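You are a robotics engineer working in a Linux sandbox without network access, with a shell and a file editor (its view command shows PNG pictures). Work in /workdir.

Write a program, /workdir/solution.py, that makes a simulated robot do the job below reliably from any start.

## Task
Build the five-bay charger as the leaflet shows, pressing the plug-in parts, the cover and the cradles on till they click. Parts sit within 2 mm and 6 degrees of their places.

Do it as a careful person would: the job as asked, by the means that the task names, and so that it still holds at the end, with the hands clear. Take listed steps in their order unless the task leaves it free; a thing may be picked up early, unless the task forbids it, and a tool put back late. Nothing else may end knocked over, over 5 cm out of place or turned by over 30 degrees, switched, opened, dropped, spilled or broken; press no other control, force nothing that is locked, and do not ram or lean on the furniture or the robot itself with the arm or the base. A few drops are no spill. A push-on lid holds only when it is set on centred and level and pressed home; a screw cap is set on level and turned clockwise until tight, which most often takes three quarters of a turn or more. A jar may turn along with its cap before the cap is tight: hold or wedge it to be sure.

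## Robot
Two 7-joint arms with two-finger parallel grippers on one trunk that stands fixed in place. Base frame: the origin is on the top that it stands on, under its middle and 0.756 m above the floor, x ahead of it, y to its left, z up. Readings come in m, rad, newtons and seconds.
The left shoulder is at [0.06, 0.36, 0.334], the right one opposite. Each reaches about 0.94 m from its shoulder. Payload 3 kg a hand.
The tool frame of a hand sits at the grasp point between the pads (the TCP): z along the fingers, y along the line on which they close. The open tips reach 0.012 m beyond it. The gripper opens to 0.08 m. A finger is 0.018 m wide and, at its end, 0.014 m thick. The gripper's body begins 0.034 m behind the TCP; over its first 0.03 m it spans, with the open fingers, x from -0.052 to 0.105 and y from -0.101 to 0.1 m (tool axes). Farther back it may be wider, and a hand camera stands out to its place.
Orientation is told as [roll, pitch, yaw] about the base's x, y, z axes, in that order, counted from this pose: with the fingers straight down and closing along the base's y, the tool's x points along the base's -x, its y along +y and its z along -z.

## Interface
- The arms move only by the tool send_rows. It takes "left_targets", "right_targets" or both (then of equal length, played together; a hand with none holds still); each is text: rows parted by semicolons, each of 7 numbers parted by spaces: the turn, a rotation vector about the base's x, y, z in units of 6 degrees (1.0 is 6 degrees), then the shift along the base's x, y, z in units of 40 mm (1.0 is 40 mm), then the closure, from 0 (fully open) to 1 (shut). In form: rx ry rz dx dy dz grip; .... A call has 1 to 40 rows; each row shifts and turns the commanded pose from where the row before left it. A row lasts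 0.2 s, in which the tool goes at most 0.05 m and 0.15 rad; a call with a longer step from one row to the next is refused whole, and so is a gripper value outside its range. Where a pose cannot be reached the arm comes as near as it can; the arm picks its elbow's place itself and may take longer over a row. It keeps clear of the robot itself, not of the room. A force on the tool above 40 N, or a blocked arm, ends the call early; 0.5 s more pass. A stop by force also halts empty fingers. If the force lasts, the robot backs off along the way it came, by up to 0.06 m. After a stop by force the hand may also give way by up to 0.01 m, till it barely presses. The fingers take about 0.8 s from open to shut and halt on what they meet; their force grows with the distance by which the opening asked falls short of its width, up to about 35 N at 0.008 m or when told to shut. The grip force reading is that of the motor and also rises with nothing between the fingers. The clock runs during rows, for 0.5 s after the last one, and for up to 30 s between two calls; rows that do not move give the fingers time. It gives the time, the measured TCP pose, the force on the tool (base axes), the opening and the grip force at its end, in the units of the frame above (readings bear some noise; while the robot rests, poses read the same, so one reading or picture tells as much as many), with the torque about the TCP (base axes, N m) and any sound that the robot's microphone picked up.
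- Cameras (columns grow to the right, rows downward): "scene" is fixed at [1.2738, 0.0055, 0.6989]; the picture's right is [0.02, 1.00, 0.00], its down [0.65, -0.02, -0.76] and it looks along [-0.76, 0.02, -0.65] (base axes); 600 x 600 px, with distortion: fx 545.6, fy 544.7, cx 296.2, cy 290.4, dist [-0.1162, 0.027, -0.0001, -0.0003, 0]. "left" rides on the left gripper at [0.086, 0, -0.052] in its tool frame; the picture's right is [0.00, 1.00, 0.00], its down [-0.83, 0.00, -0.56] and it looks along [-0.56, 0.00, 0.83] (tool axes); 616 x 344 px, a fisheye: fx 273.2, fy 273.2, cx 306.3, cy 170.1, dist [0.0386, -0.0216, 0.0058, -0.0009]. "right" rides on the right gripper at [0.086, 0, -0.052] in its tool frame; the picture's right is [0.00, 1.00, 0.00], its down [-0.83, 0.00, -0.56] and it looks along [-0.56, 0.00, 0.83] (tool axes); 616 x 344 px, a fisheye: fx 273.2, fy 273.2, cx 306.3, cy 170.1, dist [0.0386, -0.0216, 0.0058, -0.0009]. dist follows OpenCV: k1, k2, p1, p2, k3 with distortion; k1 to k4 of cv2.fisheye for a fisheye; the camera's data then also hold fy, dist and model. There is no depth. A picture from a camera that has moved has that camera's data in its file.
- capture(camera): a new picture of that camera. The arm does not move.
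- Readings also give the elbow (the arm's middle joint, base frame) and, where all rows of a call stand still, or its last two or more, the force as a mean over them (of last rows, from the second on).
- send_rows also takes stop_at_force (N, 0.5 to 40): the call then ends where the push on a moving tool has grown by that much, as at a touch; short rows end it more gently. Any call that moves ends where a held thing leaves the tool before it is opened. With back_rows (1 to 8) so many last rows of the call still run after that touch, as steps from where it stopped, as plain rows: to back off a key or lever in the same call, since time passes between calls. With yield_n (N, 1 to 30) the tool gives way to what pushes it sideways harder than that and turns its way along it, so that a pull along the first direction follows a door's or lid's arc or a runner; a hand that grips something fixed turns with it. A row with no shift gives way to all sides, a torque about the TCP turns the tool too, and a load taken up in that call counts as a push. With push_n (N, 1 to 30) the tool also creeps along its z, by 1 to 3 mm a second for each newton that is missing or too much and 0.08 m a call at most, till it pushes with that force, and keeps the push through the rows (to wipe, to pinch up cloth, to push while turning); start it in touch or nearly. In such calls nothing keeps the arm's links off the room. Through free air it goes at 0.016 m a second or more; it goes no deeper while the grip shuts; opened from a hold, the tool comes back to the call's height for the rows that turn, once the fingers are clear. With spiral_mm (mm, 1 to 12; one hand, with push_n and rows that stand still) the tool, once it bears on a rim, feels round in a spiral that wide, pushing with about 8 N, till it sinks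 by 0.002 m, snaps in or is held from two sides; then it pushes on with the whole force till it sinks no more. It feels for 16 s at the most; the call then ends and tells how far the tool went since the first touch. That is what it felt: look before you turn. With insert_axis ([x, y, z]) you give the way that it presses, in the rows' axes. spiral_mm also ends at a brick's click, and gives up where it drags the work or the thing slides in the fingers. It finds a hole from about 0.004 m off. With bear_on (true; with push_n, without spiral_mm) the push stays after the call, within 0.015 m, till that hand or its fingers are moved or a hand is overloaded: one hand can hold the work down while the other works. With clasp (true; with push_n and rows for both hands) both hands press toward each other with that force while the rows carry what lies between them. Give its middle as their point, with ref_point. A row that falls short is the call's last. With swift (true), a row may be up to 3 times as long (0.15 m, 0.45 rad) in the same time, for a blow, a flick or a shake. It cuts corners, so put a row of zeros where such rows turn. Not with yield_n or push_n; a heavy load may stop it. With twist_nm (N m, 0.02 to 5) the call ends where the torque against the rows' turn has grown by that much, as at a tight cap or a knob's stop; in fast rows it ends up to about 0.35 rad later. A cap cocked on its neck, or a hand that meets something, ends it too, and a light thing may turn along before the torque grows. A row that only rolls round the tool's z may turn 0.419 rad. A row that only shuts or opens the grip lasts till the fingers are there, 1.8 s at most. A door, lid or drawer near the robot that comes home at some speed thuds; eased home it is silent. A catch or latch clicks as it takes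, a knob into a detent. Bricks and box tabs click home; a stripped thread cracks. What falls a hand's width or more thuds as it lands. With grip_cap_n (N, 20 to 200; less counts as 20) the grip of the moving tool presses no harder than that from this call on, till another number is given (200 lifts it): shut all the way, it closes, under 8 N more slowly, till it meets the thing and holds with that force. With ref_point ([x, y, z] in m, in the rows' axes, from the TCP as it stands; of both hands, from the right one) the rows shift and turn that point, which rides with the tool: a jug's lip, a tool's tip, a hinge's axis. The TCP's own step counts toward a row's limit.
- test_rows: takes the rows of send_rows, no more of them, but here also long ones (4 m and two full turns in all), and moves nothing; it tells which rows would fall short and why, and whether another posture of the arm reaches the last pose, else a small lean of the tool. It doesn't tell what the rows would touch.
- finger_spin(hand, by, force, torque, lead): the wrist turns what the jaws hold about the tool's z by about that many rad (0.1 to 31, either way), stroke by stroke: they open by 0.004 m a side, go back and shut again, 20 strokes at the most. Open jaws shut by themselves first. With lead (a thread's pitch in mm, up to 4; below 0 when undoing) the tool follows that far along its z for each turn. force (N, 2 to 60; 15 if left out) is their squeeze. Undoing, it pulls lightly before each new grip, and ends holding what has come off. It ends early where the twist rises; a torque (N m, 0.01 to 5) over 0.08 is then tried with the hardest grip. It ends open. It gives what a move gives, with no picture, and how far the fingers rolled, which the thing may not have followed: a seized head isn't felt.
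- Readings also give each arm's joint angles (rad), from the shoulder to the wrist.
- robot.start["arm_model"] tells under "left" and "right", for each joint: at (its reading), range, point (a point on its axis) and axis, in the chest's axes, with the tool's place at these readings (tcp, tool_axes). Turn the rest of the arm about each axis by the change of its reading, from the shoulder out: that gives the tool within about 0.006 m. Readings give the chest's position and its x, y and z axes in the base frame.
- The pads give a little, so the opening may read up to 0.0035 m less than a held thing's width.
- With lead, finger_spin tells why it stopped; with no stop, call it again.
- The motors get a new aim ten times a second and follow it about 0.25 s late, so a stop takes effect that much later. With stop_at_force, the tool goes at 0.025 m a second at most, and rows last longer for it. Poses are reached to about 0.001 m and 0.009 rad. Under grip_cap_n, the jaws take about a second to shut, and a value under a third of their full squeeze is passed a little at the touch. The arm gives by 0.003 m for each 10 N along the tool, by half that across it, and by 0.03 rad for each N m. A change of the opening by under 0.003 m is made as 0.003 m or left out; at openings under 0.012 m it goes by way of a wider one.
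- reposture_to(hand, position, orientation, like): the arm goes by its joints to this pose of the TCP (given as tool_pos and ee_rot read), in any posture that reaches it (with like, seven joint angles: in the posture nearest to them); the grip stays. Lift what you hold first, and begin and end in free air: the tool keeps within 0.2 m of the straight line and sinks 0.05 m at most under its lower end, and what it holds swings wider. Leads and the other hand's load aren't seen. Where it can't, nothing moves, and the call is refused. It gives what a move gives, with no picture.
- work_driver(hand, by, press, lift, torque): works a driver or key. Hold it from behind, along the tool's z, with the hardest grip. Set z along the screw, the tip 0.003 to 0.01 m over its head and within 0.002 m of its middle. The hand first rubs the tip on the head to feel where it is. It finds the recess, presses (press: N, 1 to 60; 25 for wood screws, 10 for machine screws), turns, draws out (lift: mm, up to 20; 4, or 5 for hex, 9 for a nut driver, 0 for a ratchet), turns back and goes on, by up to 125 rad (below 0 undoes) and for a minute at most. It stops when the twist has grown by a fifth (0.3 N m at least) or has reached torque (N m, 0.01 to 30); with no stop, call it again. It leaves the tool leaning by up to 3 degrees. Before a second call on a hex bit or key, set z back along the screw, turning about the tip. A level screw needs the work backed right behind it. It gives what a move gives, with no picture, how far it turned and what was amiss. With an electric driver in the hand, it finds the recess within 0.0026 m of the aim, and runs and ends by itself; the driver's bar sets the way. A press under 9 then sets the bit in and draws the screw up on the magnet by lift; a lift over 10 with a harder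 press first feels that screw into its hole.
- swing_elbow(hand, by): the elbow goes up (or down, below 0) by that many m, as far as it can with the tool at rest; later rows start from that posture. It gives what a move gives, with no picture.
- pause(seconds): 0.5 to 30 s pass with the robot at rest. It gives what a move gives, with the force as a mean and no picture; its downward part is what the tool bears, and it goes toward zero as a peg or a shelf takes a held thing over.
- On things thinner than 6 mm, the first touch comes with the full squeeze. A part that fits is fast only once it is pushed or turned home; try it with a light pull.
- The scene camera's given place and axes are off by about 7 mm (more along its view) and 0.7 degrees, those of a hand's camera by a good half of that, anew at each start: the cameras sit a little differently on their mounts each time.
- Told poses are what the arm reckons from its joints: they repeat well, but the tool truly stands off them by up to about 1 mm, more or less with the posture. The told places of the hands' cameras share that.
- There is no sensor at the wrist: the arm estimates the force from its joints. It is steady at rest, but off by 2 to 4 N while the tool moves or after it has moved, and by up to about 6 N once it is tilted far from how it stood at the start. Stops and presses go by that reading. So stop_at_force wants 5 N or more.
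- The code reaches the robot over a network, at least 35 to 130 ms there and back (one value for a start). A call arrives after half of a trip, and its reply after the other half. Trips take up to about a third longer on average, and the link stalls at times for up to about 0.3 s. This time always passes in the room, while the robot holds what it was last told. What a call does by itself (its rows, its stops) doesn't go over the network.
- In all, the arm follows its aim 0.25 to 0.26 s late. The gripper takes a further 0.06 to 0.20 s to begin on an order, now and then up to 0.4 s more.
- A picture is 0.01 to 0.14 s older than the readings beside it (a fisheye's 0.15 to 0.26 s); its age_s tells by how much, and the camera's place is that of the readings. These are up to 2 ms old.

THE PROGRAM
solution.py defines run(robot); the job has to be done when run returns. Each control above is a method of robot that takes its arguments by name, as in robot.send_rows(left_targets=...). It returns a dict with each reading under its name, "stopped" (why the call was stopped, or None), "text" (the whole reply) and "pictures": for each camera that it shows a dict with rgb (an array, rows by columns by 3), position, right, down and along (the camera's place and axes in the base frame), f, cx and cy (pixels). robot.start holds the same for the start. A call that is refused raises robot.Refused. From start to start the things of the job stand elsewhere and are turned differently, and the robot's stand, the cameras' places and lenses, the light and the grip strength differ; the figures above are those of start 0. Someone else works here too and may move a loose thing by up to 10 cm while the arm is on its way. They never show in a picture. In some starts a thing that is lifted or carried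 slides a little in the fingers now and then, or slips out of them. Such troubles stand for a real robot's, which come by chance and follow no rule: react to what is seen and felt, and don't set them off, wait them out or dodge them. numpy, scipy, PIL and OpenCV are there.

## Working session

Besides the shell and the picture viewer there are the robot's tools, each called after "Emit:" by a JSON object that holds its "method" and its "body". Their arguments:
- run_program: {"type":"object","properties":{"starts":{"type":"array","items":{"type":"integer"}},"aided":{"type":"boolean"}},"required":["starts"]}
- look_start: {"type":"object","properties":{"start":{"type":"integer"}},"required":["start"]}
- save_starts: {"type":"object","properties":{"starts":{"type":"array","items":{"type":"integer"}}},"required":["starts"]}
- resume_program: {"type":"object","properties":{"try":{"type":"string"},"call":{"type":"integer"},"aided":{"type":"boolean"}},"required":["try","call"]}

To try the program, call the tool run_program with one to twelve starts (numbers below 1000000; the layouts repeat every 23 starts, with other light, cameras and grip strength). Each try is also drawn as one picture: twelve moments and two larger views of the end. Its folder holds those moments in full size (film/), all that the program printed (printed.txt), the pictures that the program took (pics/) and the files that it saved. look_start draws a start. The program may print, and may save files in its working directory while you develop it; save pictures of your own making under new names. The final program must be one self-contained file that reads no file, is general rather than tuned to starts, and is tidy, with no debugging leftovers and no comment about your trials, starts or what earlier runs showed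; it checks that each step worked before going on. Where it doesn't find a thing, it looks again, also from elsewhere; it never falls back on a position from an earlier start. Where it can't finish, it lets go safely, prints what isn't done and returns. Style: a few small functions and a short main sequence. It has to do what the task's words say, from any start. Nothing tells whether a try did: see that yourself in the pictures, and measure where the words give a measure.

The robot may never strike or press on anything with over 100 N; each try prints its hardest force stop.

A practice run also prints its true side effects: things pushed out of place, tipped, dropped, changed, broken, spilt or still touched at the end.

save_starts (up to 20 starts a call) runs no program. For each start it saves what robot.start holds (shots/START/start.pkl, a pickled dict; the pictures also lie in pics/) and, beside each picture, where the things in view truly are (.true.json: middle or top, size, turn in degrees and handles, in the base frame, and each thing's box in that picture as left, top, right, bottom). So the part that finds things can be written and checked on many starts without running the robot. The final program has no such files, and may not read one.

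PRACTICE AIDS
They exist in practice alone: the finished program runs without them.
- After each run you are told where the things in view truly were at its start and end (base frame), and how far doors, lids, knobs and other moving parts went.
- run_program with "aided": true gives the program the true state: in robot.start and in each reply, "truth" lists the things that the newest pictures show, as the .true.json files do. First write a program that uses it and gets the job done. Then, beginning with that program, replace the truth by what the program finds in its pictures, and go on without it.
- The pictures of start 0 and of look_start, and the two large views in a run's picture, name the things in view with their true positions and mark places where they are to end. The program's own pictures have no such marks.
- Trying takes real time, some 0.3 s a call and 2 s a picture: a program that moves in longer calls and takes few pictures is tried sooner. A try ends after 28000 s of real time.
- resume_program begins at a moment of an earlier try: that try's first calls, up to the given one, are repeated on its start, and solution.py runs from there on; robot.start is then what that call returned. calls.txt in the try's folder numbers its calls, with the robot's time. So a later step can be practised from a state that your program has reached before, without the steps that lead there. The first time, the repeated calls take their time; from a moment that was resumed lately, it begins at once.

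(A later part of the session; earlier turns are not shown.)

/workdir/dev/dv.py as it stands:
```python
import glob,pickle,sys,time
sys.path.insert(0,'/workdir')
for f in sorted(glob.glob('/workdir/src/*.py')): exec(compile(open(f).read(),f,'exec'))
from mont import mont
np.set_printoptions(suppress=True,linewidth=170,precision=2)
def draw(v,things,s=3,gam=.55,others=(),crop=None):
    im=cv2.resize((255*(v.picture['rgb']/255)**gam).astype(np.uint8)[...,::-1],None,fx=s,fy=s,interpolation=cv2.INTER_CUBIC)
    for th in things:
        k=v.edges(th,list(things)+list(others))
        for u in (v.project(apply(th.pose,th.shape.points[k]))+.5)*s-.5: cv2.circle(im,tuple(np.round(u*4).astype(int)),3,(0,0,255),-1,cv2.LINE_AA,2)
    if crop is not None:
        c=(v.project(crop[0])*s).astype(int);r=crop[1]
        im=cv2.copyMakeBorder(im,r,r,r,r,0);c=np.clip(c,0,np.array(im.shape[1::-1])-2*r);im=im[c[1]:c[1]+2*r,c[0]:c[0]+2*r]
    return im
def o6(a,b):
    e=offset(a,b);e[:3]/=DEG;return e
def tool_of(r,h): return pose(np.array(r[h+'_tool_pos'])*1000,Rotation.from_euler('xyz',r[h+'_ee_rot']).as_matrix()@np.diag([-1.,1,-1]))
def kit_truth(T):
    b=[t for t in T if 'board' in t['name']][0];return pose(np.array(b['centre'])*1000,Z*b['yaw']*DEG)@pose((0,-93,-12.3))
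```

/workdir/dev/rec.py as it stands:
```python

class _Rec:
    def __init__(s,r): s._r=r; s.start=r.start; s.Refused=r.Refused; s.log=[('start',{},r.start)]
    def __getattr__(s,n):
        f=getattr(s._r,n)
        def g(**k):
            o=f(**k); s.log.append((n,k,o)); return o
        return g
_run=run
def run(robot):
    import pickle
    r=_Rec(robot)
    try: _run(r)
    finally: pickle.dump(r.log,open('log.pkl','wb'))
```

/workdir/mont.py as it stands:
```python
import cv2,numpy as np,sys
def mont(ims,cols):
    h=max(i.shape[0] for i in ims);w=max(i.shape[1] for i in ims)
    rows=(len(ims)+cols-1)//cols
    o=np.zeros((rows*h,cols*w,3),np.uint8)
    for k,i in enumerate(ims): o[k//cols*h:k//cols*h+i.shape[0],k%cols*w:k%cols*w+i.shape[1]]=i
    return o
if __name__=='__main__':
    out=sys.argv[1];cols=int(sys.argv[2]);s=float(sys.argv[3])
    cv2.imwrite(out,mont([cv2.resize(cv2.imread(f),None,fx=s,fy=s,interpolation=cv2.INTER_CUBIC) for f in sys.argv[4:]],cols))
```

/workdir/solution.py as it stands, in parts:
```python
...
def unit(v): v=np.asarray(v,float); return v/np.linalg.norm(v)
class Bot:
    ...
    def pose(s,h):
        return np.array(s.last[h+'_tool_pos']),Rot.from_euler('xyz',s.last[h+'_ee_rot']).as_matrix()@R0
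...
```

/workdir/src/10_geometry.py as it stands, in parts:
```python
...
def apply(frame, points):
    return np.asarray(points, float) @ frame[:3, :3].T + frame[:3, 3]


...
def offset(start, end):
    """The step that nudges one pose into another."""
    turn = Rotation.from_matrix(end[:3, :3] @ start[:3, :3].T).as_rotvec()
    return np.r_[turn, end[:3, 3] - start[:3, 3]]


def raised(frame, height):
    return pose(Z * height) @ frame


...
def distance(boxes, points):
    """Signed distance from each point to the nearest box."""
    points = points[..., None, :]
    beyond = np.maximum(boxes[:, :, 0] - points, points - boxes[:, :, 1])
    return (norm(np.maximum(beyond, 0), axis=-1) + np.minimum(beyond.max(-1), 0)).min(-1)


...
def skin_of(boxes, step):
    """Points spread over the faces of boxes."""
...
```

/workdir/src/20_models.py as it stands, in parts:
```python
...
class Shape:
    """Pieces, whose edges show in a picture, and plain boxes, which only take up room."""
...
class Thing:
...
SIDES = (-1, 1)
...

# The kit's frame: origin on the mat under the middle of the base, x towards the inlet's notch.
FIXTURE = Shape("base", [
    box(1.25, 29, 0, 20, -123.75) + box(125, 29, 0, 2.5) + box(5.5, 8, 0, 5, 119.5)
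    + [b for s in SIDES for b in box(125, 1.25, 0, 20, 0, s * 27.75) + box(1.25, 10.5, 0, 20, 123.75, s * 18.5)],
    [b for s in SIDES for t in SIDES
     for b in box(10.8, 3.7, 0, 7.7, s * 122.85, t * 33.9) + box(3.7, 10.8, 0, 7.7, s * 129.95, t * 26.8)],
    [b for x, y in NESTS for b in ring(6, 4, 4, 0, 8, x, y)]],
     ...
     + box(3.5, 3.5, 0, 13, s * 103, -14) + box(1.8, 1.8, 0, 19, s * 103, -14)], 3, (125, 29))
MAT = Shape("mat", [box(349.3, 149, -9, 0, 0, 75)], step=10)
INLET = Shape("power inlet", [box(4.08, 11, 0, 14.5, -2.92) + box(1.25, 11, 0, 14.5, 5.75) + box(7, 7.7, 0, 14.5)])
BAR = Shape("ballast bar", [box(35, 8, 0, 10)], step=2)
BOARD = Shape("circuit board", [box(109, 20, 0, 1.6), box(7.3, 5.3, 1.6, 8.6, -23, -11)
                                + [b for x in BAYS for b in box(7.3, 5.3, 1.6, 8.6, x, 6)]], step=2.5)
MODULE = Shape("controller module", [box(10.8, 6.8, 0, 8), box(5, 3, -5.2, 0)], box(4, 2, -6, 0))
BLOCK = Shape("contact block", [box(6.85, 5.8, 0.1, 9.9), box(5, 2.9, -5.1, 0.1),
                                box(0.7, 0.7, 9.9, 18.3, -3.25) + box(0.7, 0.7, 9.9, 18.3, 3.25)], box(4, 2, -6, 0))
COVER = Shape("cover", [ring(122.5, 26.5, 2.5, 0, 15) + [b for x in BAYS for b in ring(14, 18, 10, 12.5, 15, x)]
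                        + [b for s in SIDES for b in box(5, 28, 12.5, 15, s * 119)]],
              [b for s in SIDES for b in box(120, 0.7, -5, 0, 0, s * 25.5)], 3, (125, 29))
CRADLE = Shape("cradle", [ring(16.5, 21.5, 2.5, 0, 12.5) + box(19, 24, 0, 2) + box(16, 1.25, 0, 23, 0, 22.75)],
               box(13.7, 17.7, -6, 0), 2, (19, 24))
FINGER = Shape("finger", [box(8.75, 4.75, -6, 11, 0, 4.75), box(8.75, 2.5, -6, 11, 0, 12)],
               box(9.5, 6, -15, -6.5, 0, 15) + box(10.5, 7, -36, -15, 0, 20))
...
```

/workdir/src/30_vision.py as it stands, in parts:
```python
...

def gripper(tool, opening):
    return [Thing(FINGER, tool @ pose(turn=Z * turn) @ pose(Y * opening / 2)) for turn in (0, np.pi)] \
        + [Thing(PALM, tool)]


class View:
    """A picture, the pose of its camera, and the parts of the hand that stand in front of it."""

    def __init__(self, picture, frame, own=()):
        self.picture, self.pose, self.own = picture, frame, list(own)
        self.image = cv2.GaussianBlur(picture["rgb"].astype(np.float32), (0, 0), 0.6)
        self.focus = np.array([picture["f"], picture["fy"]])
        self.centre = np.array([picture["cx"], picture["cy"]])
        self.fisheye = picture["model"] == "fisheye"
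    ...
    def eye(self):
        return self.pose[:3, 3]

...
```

View /workdir/v/a.png

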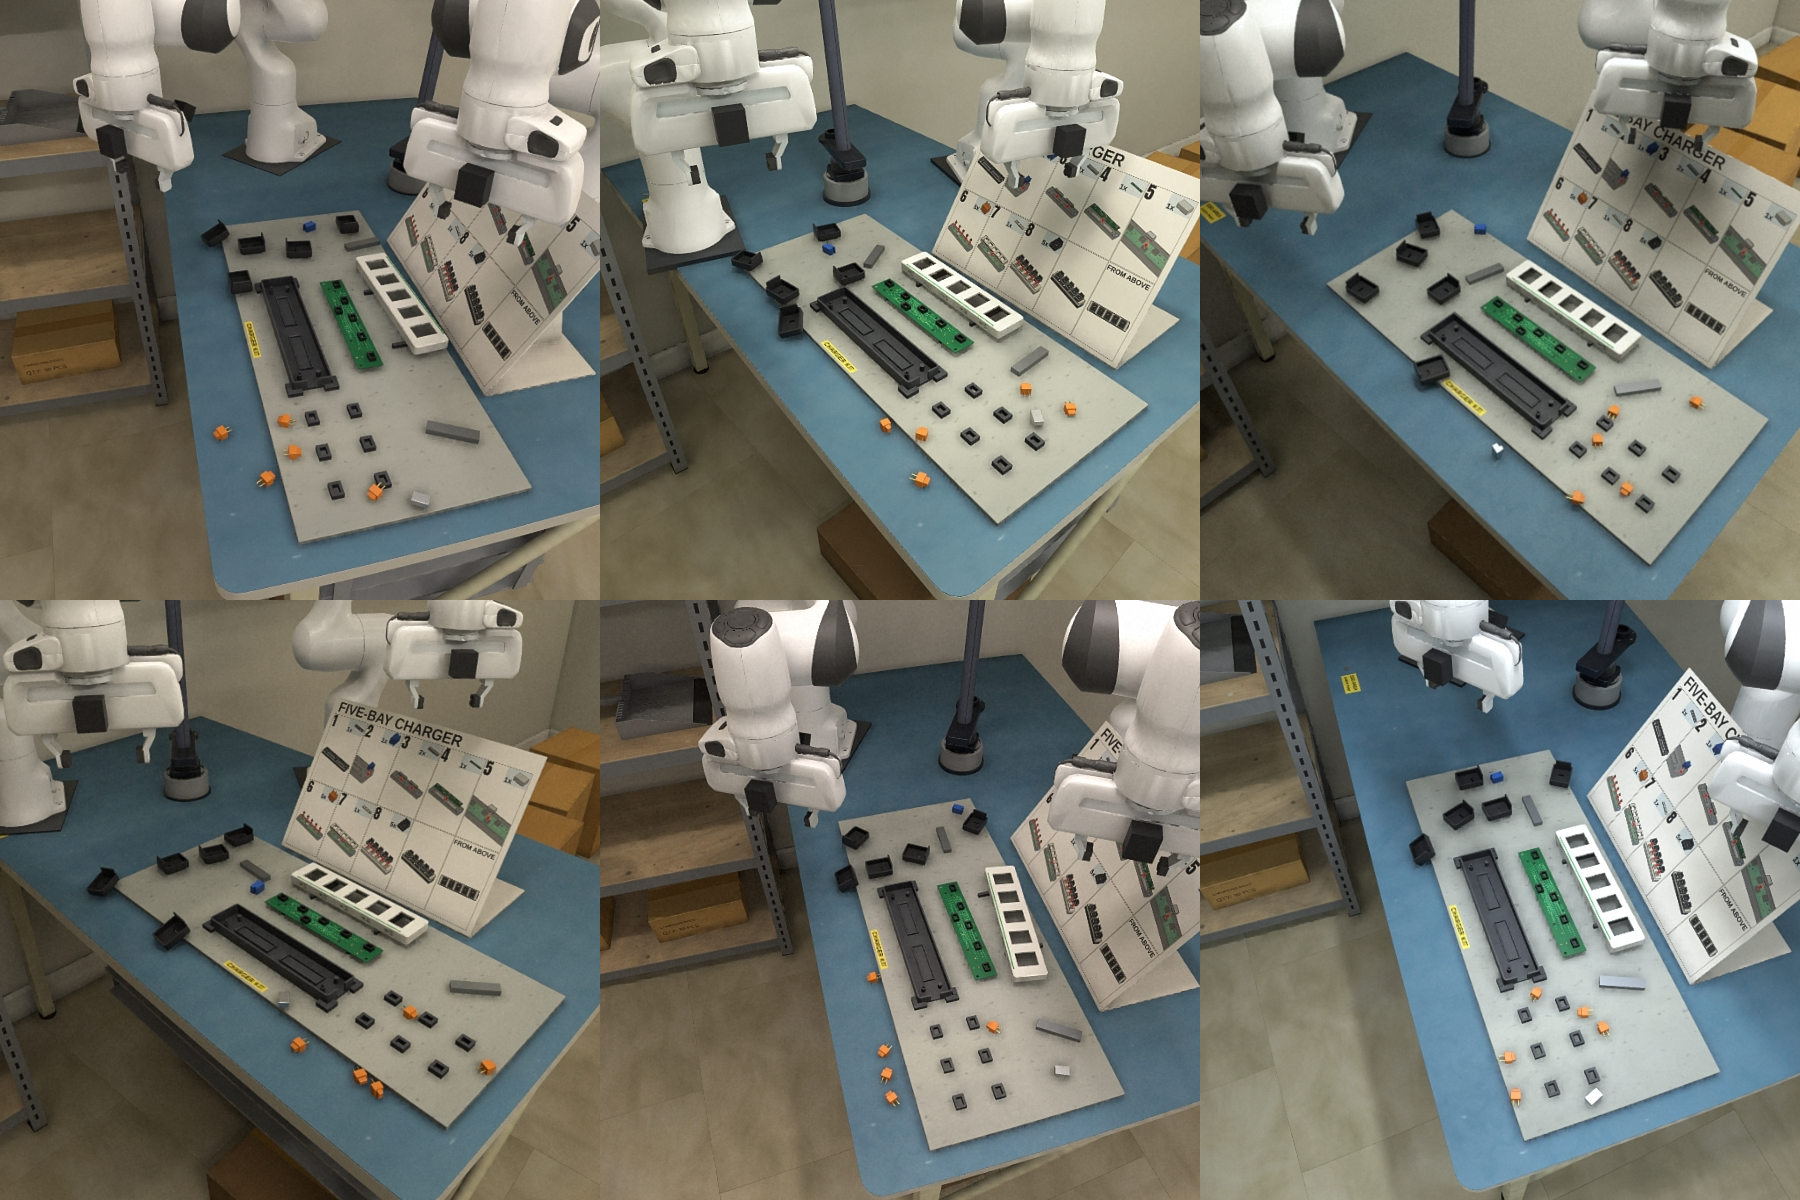

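```bash
cd /workdir && cat > src/40_arm.py <<'E'


# ---------------------------------------------------------------- an arm

# Balls round the right arm stretched straight up, from its shoulder: link, x, y, z, radius.
BALLS = np.array([(1, 0, 0, 130, 65), (1, 0, 0, 230, 60), (2, 82, -50, 316, 60), (2, 82, 50, 316, 60),
                  (3, 0, 0, 400, 60), (3, 0, 0, 470, 60), (4, 0, 45, 520, 55), (4, 0, 85, 580, 40),
                  (4, 0, 90, 635, 40), (4, 0, 72, 700, 58), (5, 0, 0, 700, 55), (5, -85, 0, 670, 52),
                  (5, -85, 0, 715, 52), (6, -88, 0, 770, 50), (6, -133, -45, 782, 30)])
MOUNT = pose((86, 0, -52), -Y * 34.16 * DEG) @ pose(turn=Z * 90 * DEG)


class Arm:
    """An arm's kinematics, its latest readings and its simple moves."""

    def __init__(self, robot, side):
        self.robot, self.side, self.mount = robot, side, MOUNT
        model, chest = robot.start["arm_model"][side], np.array(robot.start["chest position"])
        self.limits = np.array(model["range"]).T
        self.axes, self.pivots = unit(np.array(model["axis"])), (model["point"] + chest) * 1000
        stretch = self.links(-np.array([model["at"]]))[0]
        self.axes = np.einsum("jab,jb->ja", stretch[:, :3, :3], self.axes)
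        self.pivots = np.array([apply(link, pivot) for link, pivot in zip(stretch, self.pivots)])
        self.stretched = stretch[-1] @ pose((model["tcp"] + chest) * 1000, np.transpose(model["tool_axes"]))
        self.balls = self.pivots[0] + BALLS[:, 1:4] * (1, 1 if side == "right" else -1, 1)
        self.parked = np.array([0.35 if side == "right" else 0, -0.3, 0, 1.5, 0, 1.94, 0])
        self.read(robot.start)

    def links(self, joints):
        """For each posture, how each link has moved from the stretched arm."""
        moves = np.tile(np.eye(4), (len(joints), 7, 1, 1))
        for j, (axis, pivot) in enumerate(zip(self.axes, self.pivots)):
            cross, angle = np.cross(np.eye(3), axis), joints[:, j, None, None]
            moves[:, j, :3, :3] += np.sin(angle) * cross + (1 - np.cos(angle)) * (cross @ cross)
            moves[:, j, :3, 3] = pivot - moves[:, j, :3, :3] @ pivot
            if j:
                moves[:, j] = moves[:, j - 1] @ moves[:, j]
        return moves

    def tools(self, joints):
        return self.links(joints)[:, -1] @ self.stretched

    def body(self, joints):
        links = self.links(joints)[:, BALLS[:, 0]]
        return np.einsum("njab,jb->nja", links[..., :3, :3], self.balls) + links[..., :3, 3]

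    def solve(self, goals, start=None):
        """Elbow-up postures for the tool poses, and the strain of each, which is infinite if out of reach."""
        joints = np.tile([0, 0.4, 0, 1.8, 0, 0.9, 0] if start is None else start, (len(goals), 1))
        if start is None:
            way = goals[:, :3, 3] - 200 * goals[:, :3, 2] - self.pivots[0]
            joints[:, 0] = np.arctan2(way[:, 1], way[:, 0]) * self.axes[0, 2]
        for turn in range(26):
            links = self.links(joints)
            tools = links[:, -1] @ self.stretched
            axes, pivots = (np.einsum("njab,jb->nja", links[..., :3, :3], v) for v in (self.axes, self.pivots))
            levers = tools[:, None, :3, 3] - pivots - links[..., :3, 3]
            effect = np.concatenate([axes * 300, np.cross(axes, levers)], 2)
            twist = Rotation.from_matrix(goals[:, :3, :3] @ tools[:, :3, :3].mT).as_rotvec()
            miss = np.c_[twist * 300, (goals - tools)[:, :3, 3]]
            relax = -joints * (0, 0, 0.6, 0, 0.3, 0, 0) * (turn < 21 and start is None)
            rest = miss - np.einsum("nj,nja->na", relax, effect)
            step = relax + (effect @ np.linalg.solve(effect.mT @ effect + 200 * np.eye(6), rest[..., None]))[..., 0]
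            joints += step / np.maximum(1, abs(step[:, :6]).max(1, keepdims=True) / 0.4)
            joints[:, :6] = np.clip(joints[:, :6], *self.limits[:, :6])
            joints[:, 3] = np.maximum(joints[:, 3], 0.6)
        if start is None:
            joints[:, 6] -= np.round((joints[:, 6] - self.limits[:, 6].mean()) / (2 * np.pi)) * 2 * np.pi
        spare = np.minimum(joints - self.limits[0], self.limits[1] - joints)
        spare[:, 3] = np.minimum(spare[:, 3], joints[:, 3] - 0.5)
        strain = (np.maximum(0, 1 - spare / 0.5) ** 2).sum(1) * 3 + 0.3 * joints[:, 2] ** 2 + 0.15 * joints[:, 4] ** 2
        return joints, np.where((norm(miss, axis=1) < 1) & (spare.min(1) > 0.1), strain, np.inf)

    def read(self, reply):
        turn = Rotation.from_euler("xyz", reply[self.side + "_ee_rot"]).as_matrix() * (-1, 1, -1)
        self.reply, self.tool = reply, pose(np.array(reply[self.side + "_tool_pos"]) * 1000, turn)
        self.joints, self.force = np.array(reply[self.side + "_joint angles"]), np.array(reply[self.side + "_ft_force"])
        self.opening = reply[self.side + "_opening"] * 1000
        return not reply["stopped"]

    def move(self, goal, jaws, pace=40, **options):
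        """Go straight to a pose, by at most pace mm a row. Returns whether nothing stopped the arm."""
        step = offset(self.tool, goal)
        count = int(max(norm(step[:3]) / 0.14, norm(step[3:]) / pace)) + 1
        row = " ".join(f"{value:.5f}" for value in (*step[:3] / count / (6 * DEG), *step[3:] / count / 40, 1 - jaws / 80))
        return self.read(self.robot.send_rows(**{self.side + "_targets": ";".join([row] * count)}, **options))

    def swing(self, joints):
        """Go by the joints to a posture. Returns whether nothing stopped the arm."""
        goal = self.tools(joints[None])[0]
        turn = Rotation.from_matrix(goal[:3, :3] * (-1, 1, -1)).as_euler("xyz")
        return self.read(self.robot.reposture_to(hand=self.side, position=(goal[:3, 3] / 1000).tolist(),
                                                 orientation=turn.tolist(), like=joints.tolist()))
E
cat > dev/build.sh <<'E'
#!/bin/bash
# build.sh [extra files]: solution.py = src + extras
cd /workdir; cat src/*.py "$@" > solution.py; python3 -m py_compile solution.py && wc -l solution.py
E
chmod +x dev/build.sh
cat > /tmp/t.py <<'E'
exec(open('/workdir/dev/dv.py').read())
class R: start=pickle.load(open('shots/0/start.pkl','rb'))
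rng=np.random.default_rng(0)
for side in ('left','right'):
    a=Arm(R,side); print(o6(a.tools(a.joints[None])[0],a.tool), a.tools(a.parked[None])[0][:3].T)
    N=5000
    G=np.array([pose((rng.uniform(300,750),rng.uniform(-100,400)*(1 if side=='left' else -1),rng.uniform(10,200)),Z*rng.uniform(0,6.3))@pose(turn=X*(np.pi-rng.uniform(0,1)))@pose(turn=Z*rng.uniform(0,6.3)) for _ in range(N)])
    t=time.time();q,c=a.solve(G);print(time.time()-t,np.isfinite(c).mean(),np.percentile(c[np.isfinite(c)],[10,50,90,99]))
    e=norm((a.tools(q)-G)[:,:3,3],axis=1); print((e<1).mean()); print(q[e>1][:12]); print(q[np.isfinite(c)].min(0),q[np.isfinite(c)].max(0))
E
python3 /tmp/t.py
```

```text
[-0.    0.02  0.01  0.14 -0.33  0.29] [[ -1.    -0.    -0.  ]
 [ -0.     1.    -0.  ]
 [  0.    -0.    -1.  ]
 [461.83 360.07 669.43]]
0.8087875843048096 0.7802 [0.   0.06 1.09 2.14]
0.9088
[[ 0.27  0.71  0.19  2.71 -0.17 -0.58  0.37]
 [ 0.36 -0.61 -0.44  3.04 -2.85  0.36  0.7 ]
 [-0.24  1.71  0.32  0.6   0.23  2.25 -3.78]
 [ 0.23 -0.31 -0.12  3.04  1.41  0.66  2.05]
 [-0.06  1.73 -2.86  0.6  -2.84  2.87  0.63]
 [ 0.47  1.73 -0.17  0.6   0.49  3.12  0.87]
 [ 0.53  1.73  1.26  0.6   1.95  3.11 -2.06]
 [ 0.36  0.56  0.12  2.32 -2.86  0.7   0.4 ]
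 [ 0.25  0.34  0.03  3.04 -0.05 -0.58  0.45]
 [ 0.1   1.45  0.25  0.6   0.48  1.67  2.2 ]
 [ 0.22 -0.58  0.17  3.04 -0.39  0.53 -1.68]
 [ 0.57  1.52 -0.2   0.6  -0.15  2.22  0.11]]
[-1.25 -0.85 -1.47  0.6  -2.76 -0.47 -3.55] [2.74 1.44 1.53 2.94 2.76 2.19 1.98]
[ 0.07 -0.03  0.04  0.18  0.37  0.49] [[  -0.94   -0.34   -0.  ]
 [  -0.34    0.94   -0.  ]
 [   0.      0.     -1.  ]
 [ 437.41 -222.17  669.41]]
0.8054659366607666 0.7892 [0.   0.06 1.19 2.34]
0.9138
[[ 0.06  1.43 -0.01  0.6  -0.01  2.18 -0.12]
 [ 0.01  1.34  0.    0.6   0.    2.29  2.35]
 [ 0.35 -0.57  0.13  3.04 -0.28  0.56  1.84]
 [ 0.92  0.39 -0.15  3.03  0.22 -0.58  0.36]
 [ 0.44  0.03 -0.01  3.04 -2.24  0.89  1.01]
 [ 0.1   0.26  0.01  3.04 -0.02 -0.36 -0.43]
 [ 0.17  1.35  0.13  0.6   0.25  1.96  2.29]
 [ 0.56  1.4   0.1   0.6   0.12  1.83 -3.63]
 [ 0.27 -0.67 -0.02  3.04  0.05  0.68  2.12]
 [ 0.12  0.65  0.03  2.84 -0.03 -0.58 -1.38]
 [ 0.36 -0.81 -0.2   3.04  0.48  0.7   1.24]
 [-0.1   1.73  0.34  0.6   1.59  3.09 -0.42]]
[-1.47 -0.68 -1.46  0.6  -2.74 -0.47 -3.55] [2.53 1.41 1.23 2.94 2.75 2.17 1.98]
```

```bash
cd /workdir && cat > dev/x1.py <<'E'

np.set_printoptions(suppress=True,linewidth=170,precision=2)
def o6(a,b):
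    e=offset(a,b);e[:3]/=DEG;return e
def kit_truth(T):
    b=[t for t in T if 'board' in t['name']][0];return pose(np.array(b['centre'])*1000,Z*b['yaw']*DEG)@pose((0,-93,-12.3))
E
cat > dev/x2.py <<'E'

def run(robot):
    K=kit_truth(robot.start['truth'])
    arms=[Arm(robot,s) for s in ('left','right')]
    def sw(a,q):
        t=a.reply['clock']
        try: a.swing(q)
        except robot.Refused as e: print('REFUSED',e,q); return
        print('swing dt %.1f'%(a.reply['clock']-t),q,'dq',a.joints-q,o6(a.tools(q[None])[0],a.tool),a.reply['stopped'])
    for a in arms:
        a.move(raised(a.tool,420-a.tool[2,3]),80); sw(a,a.parked)
    print(a.reply['text'])
    for c in ('scene','left','right'): robot.capture(camera=c)
    a=arms[0]
    down=pose(turn=Y*np.pi)
    for p,yaw,tilt in (((0,0,200),0,0),((200,0,150),3,0),((200,0,100),-1.5,.8),((0,0,100),1.5,-.7),((-250,0,100),1.5,0),((250,120,80),0,0),((250,122,80),0,0)):
        q,c=a.solve((K@pose(p,Z*yaw)@down@pose(turn=Y*tilt))[None]); print(c); sw(a,q[0])
    for tilt in (0,.4,.8):
        G=K@pose((290,150,24),-Z*1.57 if tilt==0 else Z*1.57)@down@pose(turn=Y*tilt)
        q,c=a.solve(raised(G,50)[None]); print(c); sw(a,q[0])
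        a.move(G,20); robot.capture(camera='left')
        z0=12*np.cos(tilt)+8.75*np.sin(tilt)
        for z in np.arange(z0+2,z0-8,-1.):
            a.read(robot.send_rows(left_targets='0 0 0 0 0 %f .75;0 0 0 0 0 0 .75;0 0 0 0 0 0 .75'%((z-24 if z==z0+2 else -1)/40)))
            print(tilt,'aim %.1f'%z,(inv(K)@a.tool)[:3,3],a.force,a.reply['stopped'])
        robot.capture(camera='left')
        a.move(raised(G,50),20)
E
dev/build.sh dev/x1.py dev/x2.py dev/rec.py
```

```text
437 solution.py
```

Emit:
{"method": "run_program", "body": {"starts": [19], "aided": true}}

```text
start 19: the program ran to its end; ended at 83 s after 59 calls; force stops 1, the hardest at 51 N; side effects: none; picture: runs/007_start19/film.png
truly, at the start (base frame, m): power inlet middle [0.36, -0.021, 0.009], turned -120.0 degrees; ballast bar middle [0.39, 0.08, 0.007], turned -127.0 degrees; ballast bar middle [0.606, 0.387, 0.007], turned -59.0 degrees; charger circuit board middle [0.54, 0.215, 0.014], turned 53.0 degrees; contact block middle [0.699, 0.289, 0.008], turned 90.0 degrees; contact block middle [0.68, 0.365, 0.008], turned -144.0 degrees; contact block middle [0.844, 0.352, 0.008], turned 126.0 degrees; contact block middle [0.805, 0.31, 0.008], turned 41.0 degrees; contact block middle [0.688, 0.401, 0.008], turned 147.0 degrees; controller module middle [0.784, 0.44, 0.009], turned 164.0 degrees; charger cover middle [0.473, 0.265, 0.015], turned 53.0 degrees; charger cradle middle [0.583, -0.027, 0.012], turned -35.0 degrees; charger cradle middle [0.485, -0.019, 0.016], turned 76.0 degrees; charger cradle middle [0.43, 0.028, 0.016], turned 57.0 degrees; charger cradle middle [0.397, -0.06, 0.016], turned 54.0 degrees; charger cradle middle [0.287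, 0.079, 0.016], turned 111.0 degrees
truly, at the end (base frame, m): power inlet middle [0.21, -0.197, 0.009], turned -125.0 degrees; ballast bar middle [0.254, -0.099, 0.007], turned -134.0 degrees; ballast bar middle [0.508, 0.176, 0.007], turned -67.0 degrees; charger circuit board middle [0.416, 0.009, 0.014], turned 45.0 degrees; contact block middle [0.589, 0.063, 0.008], turned 82.0 degrees; contact block middle [0.576, 0.143, 0.008], turned -140.0 degrees; contact block middle [0.738, 0.112, 0.008], turned 127.0 degrees; contact block middle [0.814, 0.189, -0.001], turned -164.0 degrees; contact block middle [0.591, 0.176, 0.008], turned 142.0 degrees; controller module middle [0.687, 0.198, 0.009], turned 158.0 degrees; charger cover middle [0.36, 0.074, 0.015], turned 45.0 degrees; charger cradle middle [0.604, -0.072, 0.007], turned -37.0 degrees; charger cradle middle [0.333, -0.211, 0.016], turned 68.0 degrees; charger cradle middle [0.285, -0.157, 0.016], turned 50.0 degrees; charger cradle middle [0.241, -0.24, 0.016], turned 48.0 degrees; charger cradle middle [0.151, -0.086, 0.016], turned 105.0 degrees
16  0.06 -0.22  0.13 -0.2 ] None
[0.]
swing dt 6.0 [-0.12  0.56 -0.    1.97  0.    0.61  0.81] dq [ 0.02  0.   -0.02 -0.    0.02  0.   -0.01] [-0.18  0.14  0.11 -0.29 -0.11 -0.  ] None
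[0.]
swing dt 0.8 [-0.12  0.56 -0.    1.98  0.    0.6   0.81] dq [ 0.02  0.   -0.02 -0.    0.02  0.   -0.01] [-0.18  0.14 -0.    0.41 -0.21  0.1 ] None
[0.]
swing dt 3.0 [-0.2   0.59  0.    1.94 -0.    0.61 -0.84] dq [-0.01 -0.    0.01 -0.   -0.01  0.    0.01] [ 0.    0.    0.17  0.2  -0.01  0.5 ] None
0 aim 14.0 [289.75 150.82  13.4 ] [ 0.  -0.1  0.2] None
0 aim 13.0 [289.87 150.66  12.6 ] [0.1 0.3 0.4] None
0 aim 12.0 [289.71 150.54  11.6 ] [-0.2  0.7  0.4] None
0 aim 11.0 [289.85 150.52  10.6 ] [-0.5  0.6  1. ] None
0 aim 10.0 [289.85 150.52   9.6 ] [-1.   0.4  0.8] None
0 aim 9.0 [289.93 150.58   8.7 ] [-1.4  0.6  1.1] None
0 aim 8.0 [289.79 150.6    7.6 ] [-1.4  1.4  0.2] None
0 aim 7.0 [289.95 150.72   6.6 ] [-0.9  1.3  0.4] None
0 aim 6.0 [289.85 150.52   5.7 ] [-1.5  0.9  1. ] None
0 aim 5.0 [289.85 150.52   4.6 ] [-1.3  0.8  0.9] None
[0.54]
swing dt 4.3 [-0.55  0.59  0.35  2.09  0.47  0.27  1.77] dq [ 0.02 -0.   -0.02 -0.    0.05  0.   -0.04] [-0.02 -0.2  -0.19 -0.3  -0.21 -0.5 ] None
0.4 aim 16.5 [290.39 149.3   16.6 ] [-0.5  0.1 -0.5] None
0.4 aim 15.5 [290.35 149.52  15.7 ] [-1.3  0.  -0.9] None
0.4 aim 14.5 [290.47 149.36  14.7 ] [-1.3  0.9 -0.5] None
0.4 aim 13.5 [290.27 149.46  13.9 ] [-0.3  1.  -0.9] None
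0.4 aim 12.5 [290.25 149.32  12.8 ] [-0.2  0.6 -0.6] None
0.4 aim 11.5 [290.11 149.34  11.8 ] [-0.3  0.8  0.9] None
0.4 aim 10.5 [290.25 149.32  10.8 ] [0.  0.2 0.8] None
0.4 aim 9.5 [290.13 149.48   9.6 ] [-0.3  0.1  0.7] None
0.4 aim 8.5 [290.69 150.4    8.7 ] [-1.2  0.8  0. ] None
0.4 aim 7.5 [290.55 150.42   7.7 ] [-1.3  1.  -0.4] None
[0.37]
swing dt 2.1 [-0.55  0.6   0.31  2.04  1.51  0.47  0.78] dq [ 0.01 -0.   -0.01 -0.   -0.    0.    0.01] [ 0.01  0.14 -0.14 -0.1  -0.01 -0.4 ] None
0.8 aim 16.6 [290.41 149.44  17.5 ] [-1.   2.4 -0.8] None
0.8 aim 15.6 [290.23 149.68  16.1 ] [-1.3  2.6 -0.4] None
0.8 aim 14.6 [290.45 149.72  15.3 ] [-1.4  2.1 -0.9] None
0.8 aim 13.6 [290.35 149.52  14.2 ] [-1.5  1.4  0.1] None
0.8 aim 12.6 [290.35 149.52  13.2 ] [-0.6  1.1  0.1] None
0.8 aim 11.6 [290.51 149.64  12.2 ] [-1.4  1.7  0.3] None
0.8 aim 10.6 [290.53 149.78  11.2 ] [-0.6 -0.3  0.2] None
0.8 aim 9.6 [290.43 149.58  10.  ] [-0.2  0.2 -0.3] None
0.8 aim 8.6 [290.39 149.8    9.1 ] [ 0.2  1.8 -0.2] None
0.8 aim 7.6 [290.55 149.92   8.  ] [ 0.2  1.2 -0.4] None
```

```bash
cd /workdir && head -40 runs/007_start19/printed.txt; head -20 runs/007_start19/calls.txt | cut -c1-220
```

```text
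swing dt 2.0 [ 0.   -0.3   0.    1.5   0.    1.94  0.  ] dq [-0.01  0.    0.01 -0.    0.    0.   -0.  ] [ 0.    0.1  -0.11  0.1  -0.24  0.03] None
swing dt 1.9 [ 0.35 -0.3   0.    1.5   0.    1.94  0.  ] dq [ 0.02 -0.   -0.01  0.   -0.01 -0.    0.  ] [-0.1  -0.06  0.12 -0.1  -0.62 -0.16] None
clock: 6.7
left_tool_pos: [0.4619, 0.3598, 0.6696]
left_ee_rot: [0.0, 0.0, -0.002]
left_ft_force: [1.2, 0.7, -0.8]
left_wrist_torque: [0.04, 0.12, 0.02]
left_opening: 0.0801
left_grasp_force: 0.0
left_joint angles: [-0.007, -0.298, 0.005, 1.497, 0.002, 1.943, -0.003]
left_elbow: [0.046, 0.3591, 0.66]
right_tool_pos: [0.4373, -0.2228, 0.6695]
right_ee_rot: [-0.002, -0.002, 0.352]
right_ft_force: [-0.2, 0.4, -0.6]
right_wrist_torque: [-0.02, 0.01, 0.09]
right_opening: 0.0801
right_grasp_force: 0.0
right_joint angles: [0.367, -0.302, -0.012, 1.501, -0.005, 1.939, 0.0]
right_elbow: [0.0461, -0.366, 0.66]
chest position: [0.0, 0.0001, 0.3342]
chest axes: [[1.0, -0.0001, 0.0], [0.0001, 1.0, 0.0], [0.0, 0.0, 1.0]]
[0.]
swing dt 6.2 [ 0.35  0.28 -0.    2.05  0.    0.81  1.27] dq [-0.  0.  0.  0.  0. -0. -0.] [-0.16 -0.02 -0.    0.63 -0.53 -0.1 ] None
[0.]
swing dt 5.5 [ 0.06  0.59  0.    1.7  -0.    0.85 -2.3 ] dq [-0.03  0.    0.04 -0.   -0.03  0.01  0.02] [ 0.08  0.24  0.01 -0.04  0.64 -0.3 ] None
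[inf]
swing dt 3.2 [ 0.21  1.46 -0.2   0.6  -0.16  2.19 -0.52] dq [ 0.02 -0.02 -0.03  0.01  0.03 -0.03 -0.  ] [-0.49 -2.48 -0.66  9.82 -3.95  7.09] None
[0.76]
swing dt 2.4 [ 0.45  0.85 -0.05  1.38 -0.16  1.59 -3.4 ] dq [-0.18  0.39 -0.14 -0.49  0.01  0.39  2.09] [ 85.89 -47.47  92.3   31.43 160.97 -46.5 ] stopped (left hand): the force on the tool passed its limit at 51 N (the readings are from after the stop); the commanded pose is now the measured one
[0.]
swing dt 3.1 [ 0.78  0.42  0.    2.15 -0.    0.57 -3.08] dq [-0.06 -0.    0.06  0.   -0.05 -0.    0.03] [ 0.01 -0.16  0.06 -0.22  0.13 -0.2 ] None
[0.]
swing dt 6.0 [-0.12  0.56 -0.    1.97  0.    0.61  0.81] dq [ 0.02  0.   -0.02 -0.    0.02  0.   -0.01] [-0.18  0.14  0.11 -0.29 -0.11 -0.  ] None
[0.]
swing dt 0.8 [-0.12  0.56 -0.    1.98  0.    0.6   0.81] dq [ 0.02  0.   -0.02 -0.    0.02  0.   -0.01] [-0.18  0.14 -0.    0.41 -0.21  0.1 ] None
[0.]
swing dt 3.0 [-0.2   0.59  0.    1.94 -0.    0.61 -0.84] dq [-0.01 -0.    0.01 -0.   -0.01  0.    0.01] [ 0.    0.    0.17  0.2  -0.01  0.5 ] None
0 aim 14.0 [289.75 150.82  13.4 ] [ 0.  -0.1  0.2] None
0 aim 13.0 [289.87 150.66  12.6 ] [0.1 0.3 0.4] None
0 aim 12.0 [289.71 150.54  11.6 ] [-0.2  0.7  0.4] None
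1 1.4 s send_rows
2 3.4 s reposture_to
3 4.8 s send_rows
4 6.7 s reposture_to
5 6.8 s capture
6 6.9 s capture
7 7.0 s capture
8 9.6 s reposture_to
9 15.1 s reposture_to
10 18.3 s reposture_to
11 20.7 s reposture_to
12 23.8 s reposture_to
13 29.8 s reposture_to
14 30.6 s reposture_to
15 33.6 s reposture_to
16 34.6 s send_rows
17 34.7 s capture
18 35.9 s send_rows
19 37.1 s send_rows
20 38.3 s send_rows
```

View /workdir/runs/007_start19/film.png

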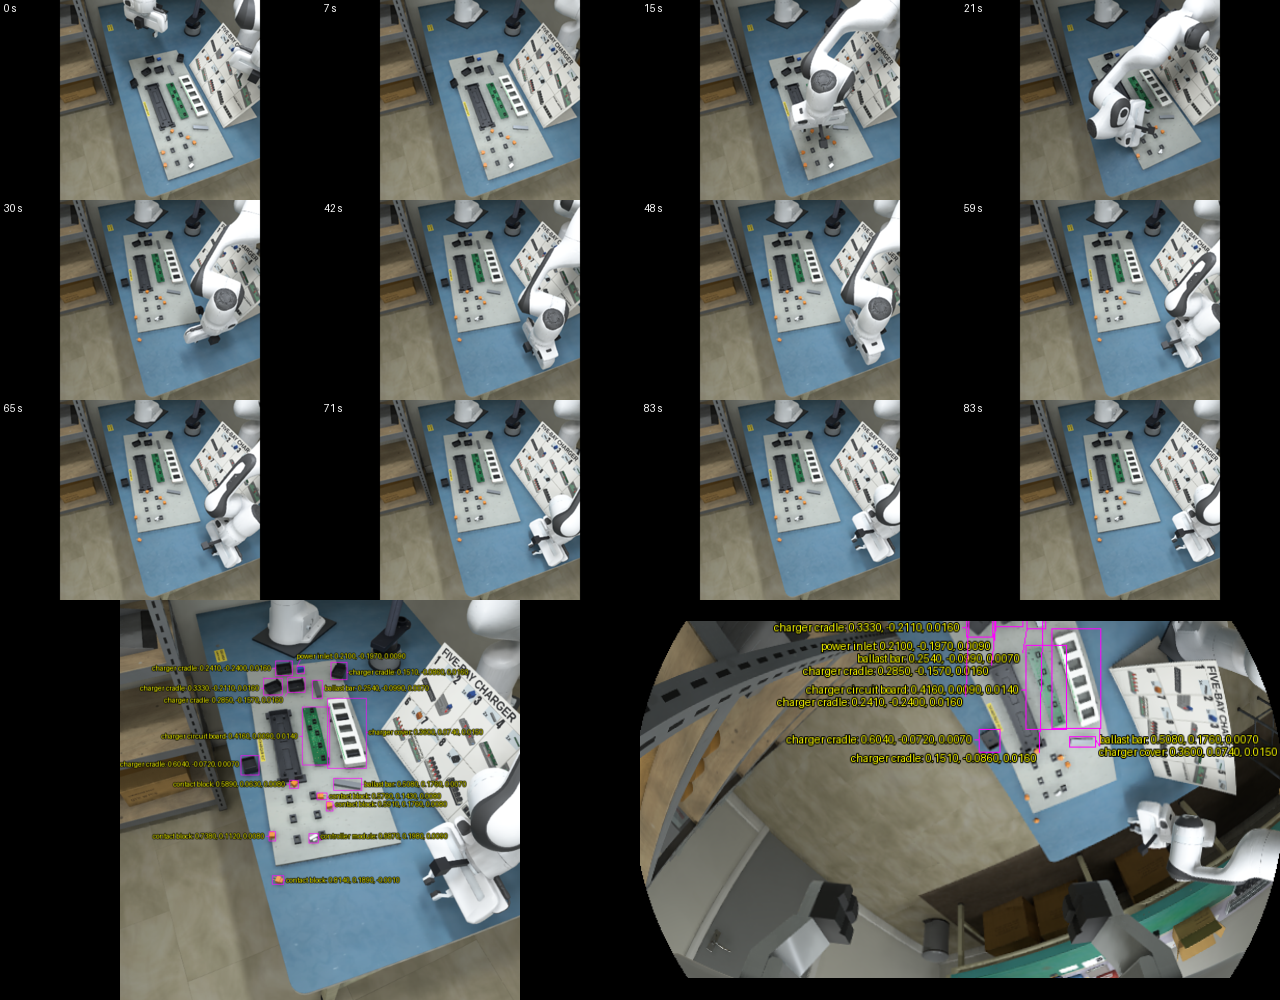

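```bash
cd /workdir
python3 - <<'E'
import re
p='/workdir/src/20_models.py';s=open(p).read()
s=s.replace('MAT = Shape("mat",','TRAY = Shape("tray",').replace('origin on the mat','origin on the tray')
s=s[:s.index('FINGER = ')]+'''RAILS = Shape("rails", [box(3, 26, 0, 8, s * 70, 93) + box(3, 36, 0, 9, s * 69, 177) for s in SIDES], step=50)
LEAFLET = Shape("leaflet", [box(210, 148.5, -2, 0, 0, 148.5)], step=10)
TABLE = Shape("table", [box(2000, 2000, -500, -9)], step=4000)
OUT_OF_BOUNDS = Shape("space off the table's corner", [box(400, 400, 0, 2000, -930, -640)], step=4000)
POLE = Shape("pole between the arms", [box(55, 55, 0, 1200)], step=4000)

# The hand, in the tool's frame; a finger's frame lies on its pad.
MOUNT = pose((86, 0, -52), -Y * 34.16 * DEG) @ pose(turn=Z * 90 * DEG)
FINGER = Shape("finger", [box(8.75, 4.75, -5.7, 9.6, -0.2, 4.75), box(8.75, 2.5, -5.7, 9.6, -0.2, 12)],
               box(8.75, 7.25, 9.7, 12, 0, 7.25) + box(9.5, 6, -15, -6.5, 0, 15) + box(10.5, 7, -36, -15, 0, 20))
PALM = Shape("palm", [box(14, 101, -50, -34) + box(21, 102, -70, -50) + box(28, 103, -100, -70)
                      + box(15, 16, -82, -45, -37) + box(40, 12, -100, -70, 60)], step=200)
FINGER_SKIN = np.r_[skin_of(np.array(box(8.75, 7.25, -6, 12, 0, 7.25)), 3), skin_of(FINGER.boxes[-2:], 7)]
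PALM_SKIN = np.r_[skin_of(PALM.boxes, 14), apply(MOUNT, skin_of(np.array(box(12, 12, -25, -1)), 8))]


def gripper(tool, opening):
    return [Thing(FINGER, tool @ pose(turn=Z * turn) @ pose(Y * opening / 2)) for turn in (0, np.pi)] \\
        + [Thing(PALM, tool)]


def finger_skins(opening):
    return np.concatenate([(FINGER_SKIN + Y * opening / 2) * (1, side, 1) for side in SIDES])


def gaps(points, things, limit):
    """The distance from each point to the nearest of the things, or the limit if that is less."""
    found = np.full(points.shape[:-1], float(limit))
    for thing in things:
        local = apply(inv(thing.pose), points)
        near = (abs(local - thing.shape.middle) < thing.shape.high - thing.shape.middle + limit).all(-1)
        found[near] = np.minimum(found[near], distance(thing.shape.boxes, local[near]))
    return found
'''
s=s.replace('-0.2, 4.75','0, 4.75').replace('-0.2, 12','0, 12')
open(p,'w').write(s)
p='/workdir/src/30_vision.py';s=open(p).read()
s=s[:s.index('def gripper')]+s[s.index('class View'):]
open(p,'w').write(s)
p='/workdir/src/40_arm.py';s=open(p).read()
s=re.sub(r'MOUNT = .*\n','',s,1)
s=s[:s.index('    def move')]+'''    def command(self, control, **arguments):
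        """Call one of the robot's controls. Returns whether nothing stopped the arm."""
        try:
            return self.read(control(**arguments))
        except self.robot.Refused as refusal:
            raise Trouble(f"the {self.side} arm refused a move: {refusal}")

    def rows(self, step, count, **options):
        row = " ".join(f"{value:.5f}" for value in (*step[:3] / (6 * DEG), *step[3:] / 40, 1 - self.jaws / 80))
        return self.command(self.robot.send_rows, **{self.side + "_targets": ";".join([row] * count)}, **options)

    def move(self, goal, pace=20, **options):
        """Go straight to a pose, by at most pace mm a row."""
        step = offset(self.tool, goal)
        count = min(40, int(max(norm(step[:3]) / 0.1, norm(step[3:]) / pace)) + 1)
        return self.rows(step / count, count, **options)

    def swing(self, joints):
        """Go by the joints to a posture."""
        goal = self.tools(joints[None])[0]
        turn = Rotation.from_matrix(goal[:3, :3] * (-1, 1, -1)).as_euler("xyz")
        return self.command(self.robot.reposture_to, hand=self.side, position=(goal[:3, 3] / 1000).tolist(),
                            orientation=turn.tolist(), like=joints.tolist())

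    def grip(self, jaws):
        self.jaws = min(jaws, 80)
        self.rows(np.zeros(6), 1)
'''
s=s.replace("self.robot, self.side, self.mount = robot, side, MOUNT","self.robot, self.side, self.mount, self.load = robot, side, MOUNT, None")
s=s.replace("        self.read(robot.start)\n","        self.read(robot.start)\n        self.jaws = min(self.opening, 80)\n")
s=s.replace('''

class Arm:''','''

class Trouble(Exception):
    """A step did not go as meant."""


class Arm:''')
open(p,'w').write(s)
E
cat > src/60_bench.py <<'E'


# ---------------------------------------------------------------- moving and looking about the bench

DOWN = pose(turn=Y * np.pi)


class Bench:
    """The arms and what they know of their surroundings, all kept in the kit's frame."""

    def __init__(self, robot):
        self.robot, self.arms = robot, [Arm(robot, "left"), Arm(robot, "right")]
        self.kit, self.parts, self.room = np.eye(4), [], []
        self.landmarks = [Thing(FIXTURE, np.eye(4)), Thing(TRAY, np.eye(4))]

    def things(self, but=None):
        return self.landmarks + self.room + [part for part in self.parts if part is not but]

    def tool(self, arm):
        return inv(self.kit) @ arm.tool

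    def clearance(self, arm, joints, points, things):
        """For each posture, the least gap between the things and the arm or the points that ride on its tool."""
        tools = inv(self.kit) @ arm.tools(joints)
        hand = points @ tools[:, :3, :3].mT + tools[:, None, :3, 3]
        body = apply(inv(self.kit), arm.body(joints))
        return np.minimum(gaps(hand, things, 15).min(1), (gaps(body, things, 80) - BALLS[:, 4]).min(1))

    def outline(self, arm):
        load = [apply(arm.load.pose, skin_of(arm.load.shape.boxes, 10))] if arm.load else []
        return np.concatenate([PALM_SKIN, finger_skins(arm.opening)] + load)

    def route(self, arm, joints):
        """Postures that lead to the given one, lifted as far as it takes to keep clear of everything."""
        ends, points = np.array([arm.joints, joints]), self.outline(arm)
        things = self.things() + [thing for other in self.arms if other is not arm
                                  for thing in gripper(self.tool(other), other.opening)]
        margin = min(14, self.clearance(arm, ends, points, things).min() - 1)
        lifted = [[arm.solve(raised(arm.tools(end[None])[0], lift)[None], end)[0][0] for end in ends]
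                  for lift in (40, 90, 160, 260)]
        for way in [[]] + lifted + [[lifted[-1][0], arm.parked, lifted[-1][1]]]:
            path = np.concatenate([np.linspace(a, b, int(abs(b - a) @ (30, 30, 20, 20, 10, 10, 8)) + 2)
                                   for a, b in zip([arm.joints] + way, way + [joints])])
            if self.clearance(arm, path, points, things).min() > margin:
                return way + [joints]
        raise Trouble(f"there is no clear way for the {arm.side} arm")

    def travel(self, arm, joints):
        """Take an arm to a posture, with the other one parked."""
        if abs(arm.joints - joints).max() < 0.1 and joints is arm.parked:
            return
        for other in self.arms:
            if other is not arm and joints is not arm.parked:
                self.travel(other, other.parked)
        for posture in self.route(arm, joints):
            if not arm.swing(posture):
                raise Trouble(arm.reply["stopped"])

    def snap(self, arm):
        """A picture from an arm's camera, placed where the arm reckons it to be."""
        picture = self.robot.capture(camera=arm.side)["pictures"][arm.side]
        return View(picture, self.tool(arm) @ arm.mount, gripper(inv(arm.mount), arm.opening))

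    def vantage(self, target, height, arms):
        """An arm, and three postures from which its camera sees the target from about that high."""
        spots = np.array([(-0.6, -0.5, 1), (-0.25, 0, 1), (-0.6, 0.5, 1)])
        choices = list(itertools.product(np.arange(12) * 30 * DEG, (0, 0.4, 0.8), (0, 25, 60)))
        tools = np.array([pose(target, Z * heading) @ DOWN @ pose(turn=Y * tilt) @ pose(-MOUNT[:3, 3] - spot * (height + more))
                          for heading, tilt, more in choices for spot in spots])
        options = []
        for arm in arms:
            joints, strain = arm.solve(self.kit @ tools)
            for (_, tilt, more), trio, strains in zip(choices, joints.reshape(-1, 3, 7), strain.reshape(-1, 3)):
                effort = abs(np.diff(np.r_[[arm.joints], trio], axis=0)).max(1).sum()
                options.append((strains.max() + tilt + more / 30 + 0.3 * effort + 3 * self.arms.index(arm), arm, trio))
        for cost, arm, trio in sorted(options, key=lambda option: option[0]):
            if cost < np.inf and self.clearance(arm, trio, np.r_[PALM_SKIN, finger_skins(80)], self.things()).min() > 14:
                return arm, trio
        raise Trouble("no camera can be brought to look there")
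E
cat > dev/x2.py <<'E'

def run(robot):
    import pickle
    b=Bench(robot); T=robot.start['truth']; b.kit=K=kit_truth(T); D=[]
    for a in b.arms:
        a.move(raised(a.tool,420-a.tool[2,3]),40); a.swing(a.parked)
    for c in ('scene','left','right'):
        r=robot.capture(camera=c); D.append(('park',c,r['pictures'][c],b.arms[c=='right'].tool,80))
        if c=='scene': T=r['truth']
    names={'inlet':INLET,'bar':BAR,'board':BOARD,'block':BLOCK,'module':MODULE,'cover':COVER,'cradle':CRADLE}
    P=[(names[t['name'].split()[-1]],apply(inv(K),np.array(t['centre'])*1000),t) for t in T]
    b.parts=[Thing(s,pose(p,Z*t['yaw']*DEG)@pose(turn=K[:3,:3].T)@pose(-s.middle)) for s,p,t in P]
    b.room=[Thing(TABLE,np.eye(4)),Thing(OUT_OF_BOUNDS,np.eye(4)),Thing(POLE,inv(K))]+[Thing(LEAFLET,pose((x,y,-9),X*61*DEG)) for x in (-50,70) for y in (220,300,360)]
    def views(tag,p,h,arms):
        try: a,trio=b.vantage(np.array(p,float),h,arms)
        except Trouble as e: print(tag,p,e); return
        for q in trio:
            b.travel(a,q); D.append((tag,a.side,b.snap(a).picture,a.tool,a.opening))
        return a
    for i,(x,y) in enumerate(((0,40),(-240,130),(-240,-30),(240,-30),(240,130))):
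        views('survey',(x,y,0),230,b.arms)
    a=views('kit',(0,-10,0),130,b.arms)
    for g in (40,12,80): a.grip(g); D.append(('finger',a.side,b.snap(a).picture,a.tool,a.opening))
    odd=lambda t:-abs((t['tilt']+45)%90-45)
    for shape,n in ((INLET,1),(CRADLE,2),(BAR,1),(BLOCK,2),(MODULE,1)):
        for i in sorted([i for i in range(len(P)) if P[i][0] is shape],key=lambda i:odd(P[i][2]))[:n]:
            views(i,P[i][1],110,b.arms)
    pickle.dump((T,D),open('data.pkl','wb'))
E
dev/build.sh dev/x1.py dev/x2.py
```

```text
545 solution.py<stdin>:44: DeprecationWarning: 'count' is passed as positional argument
```

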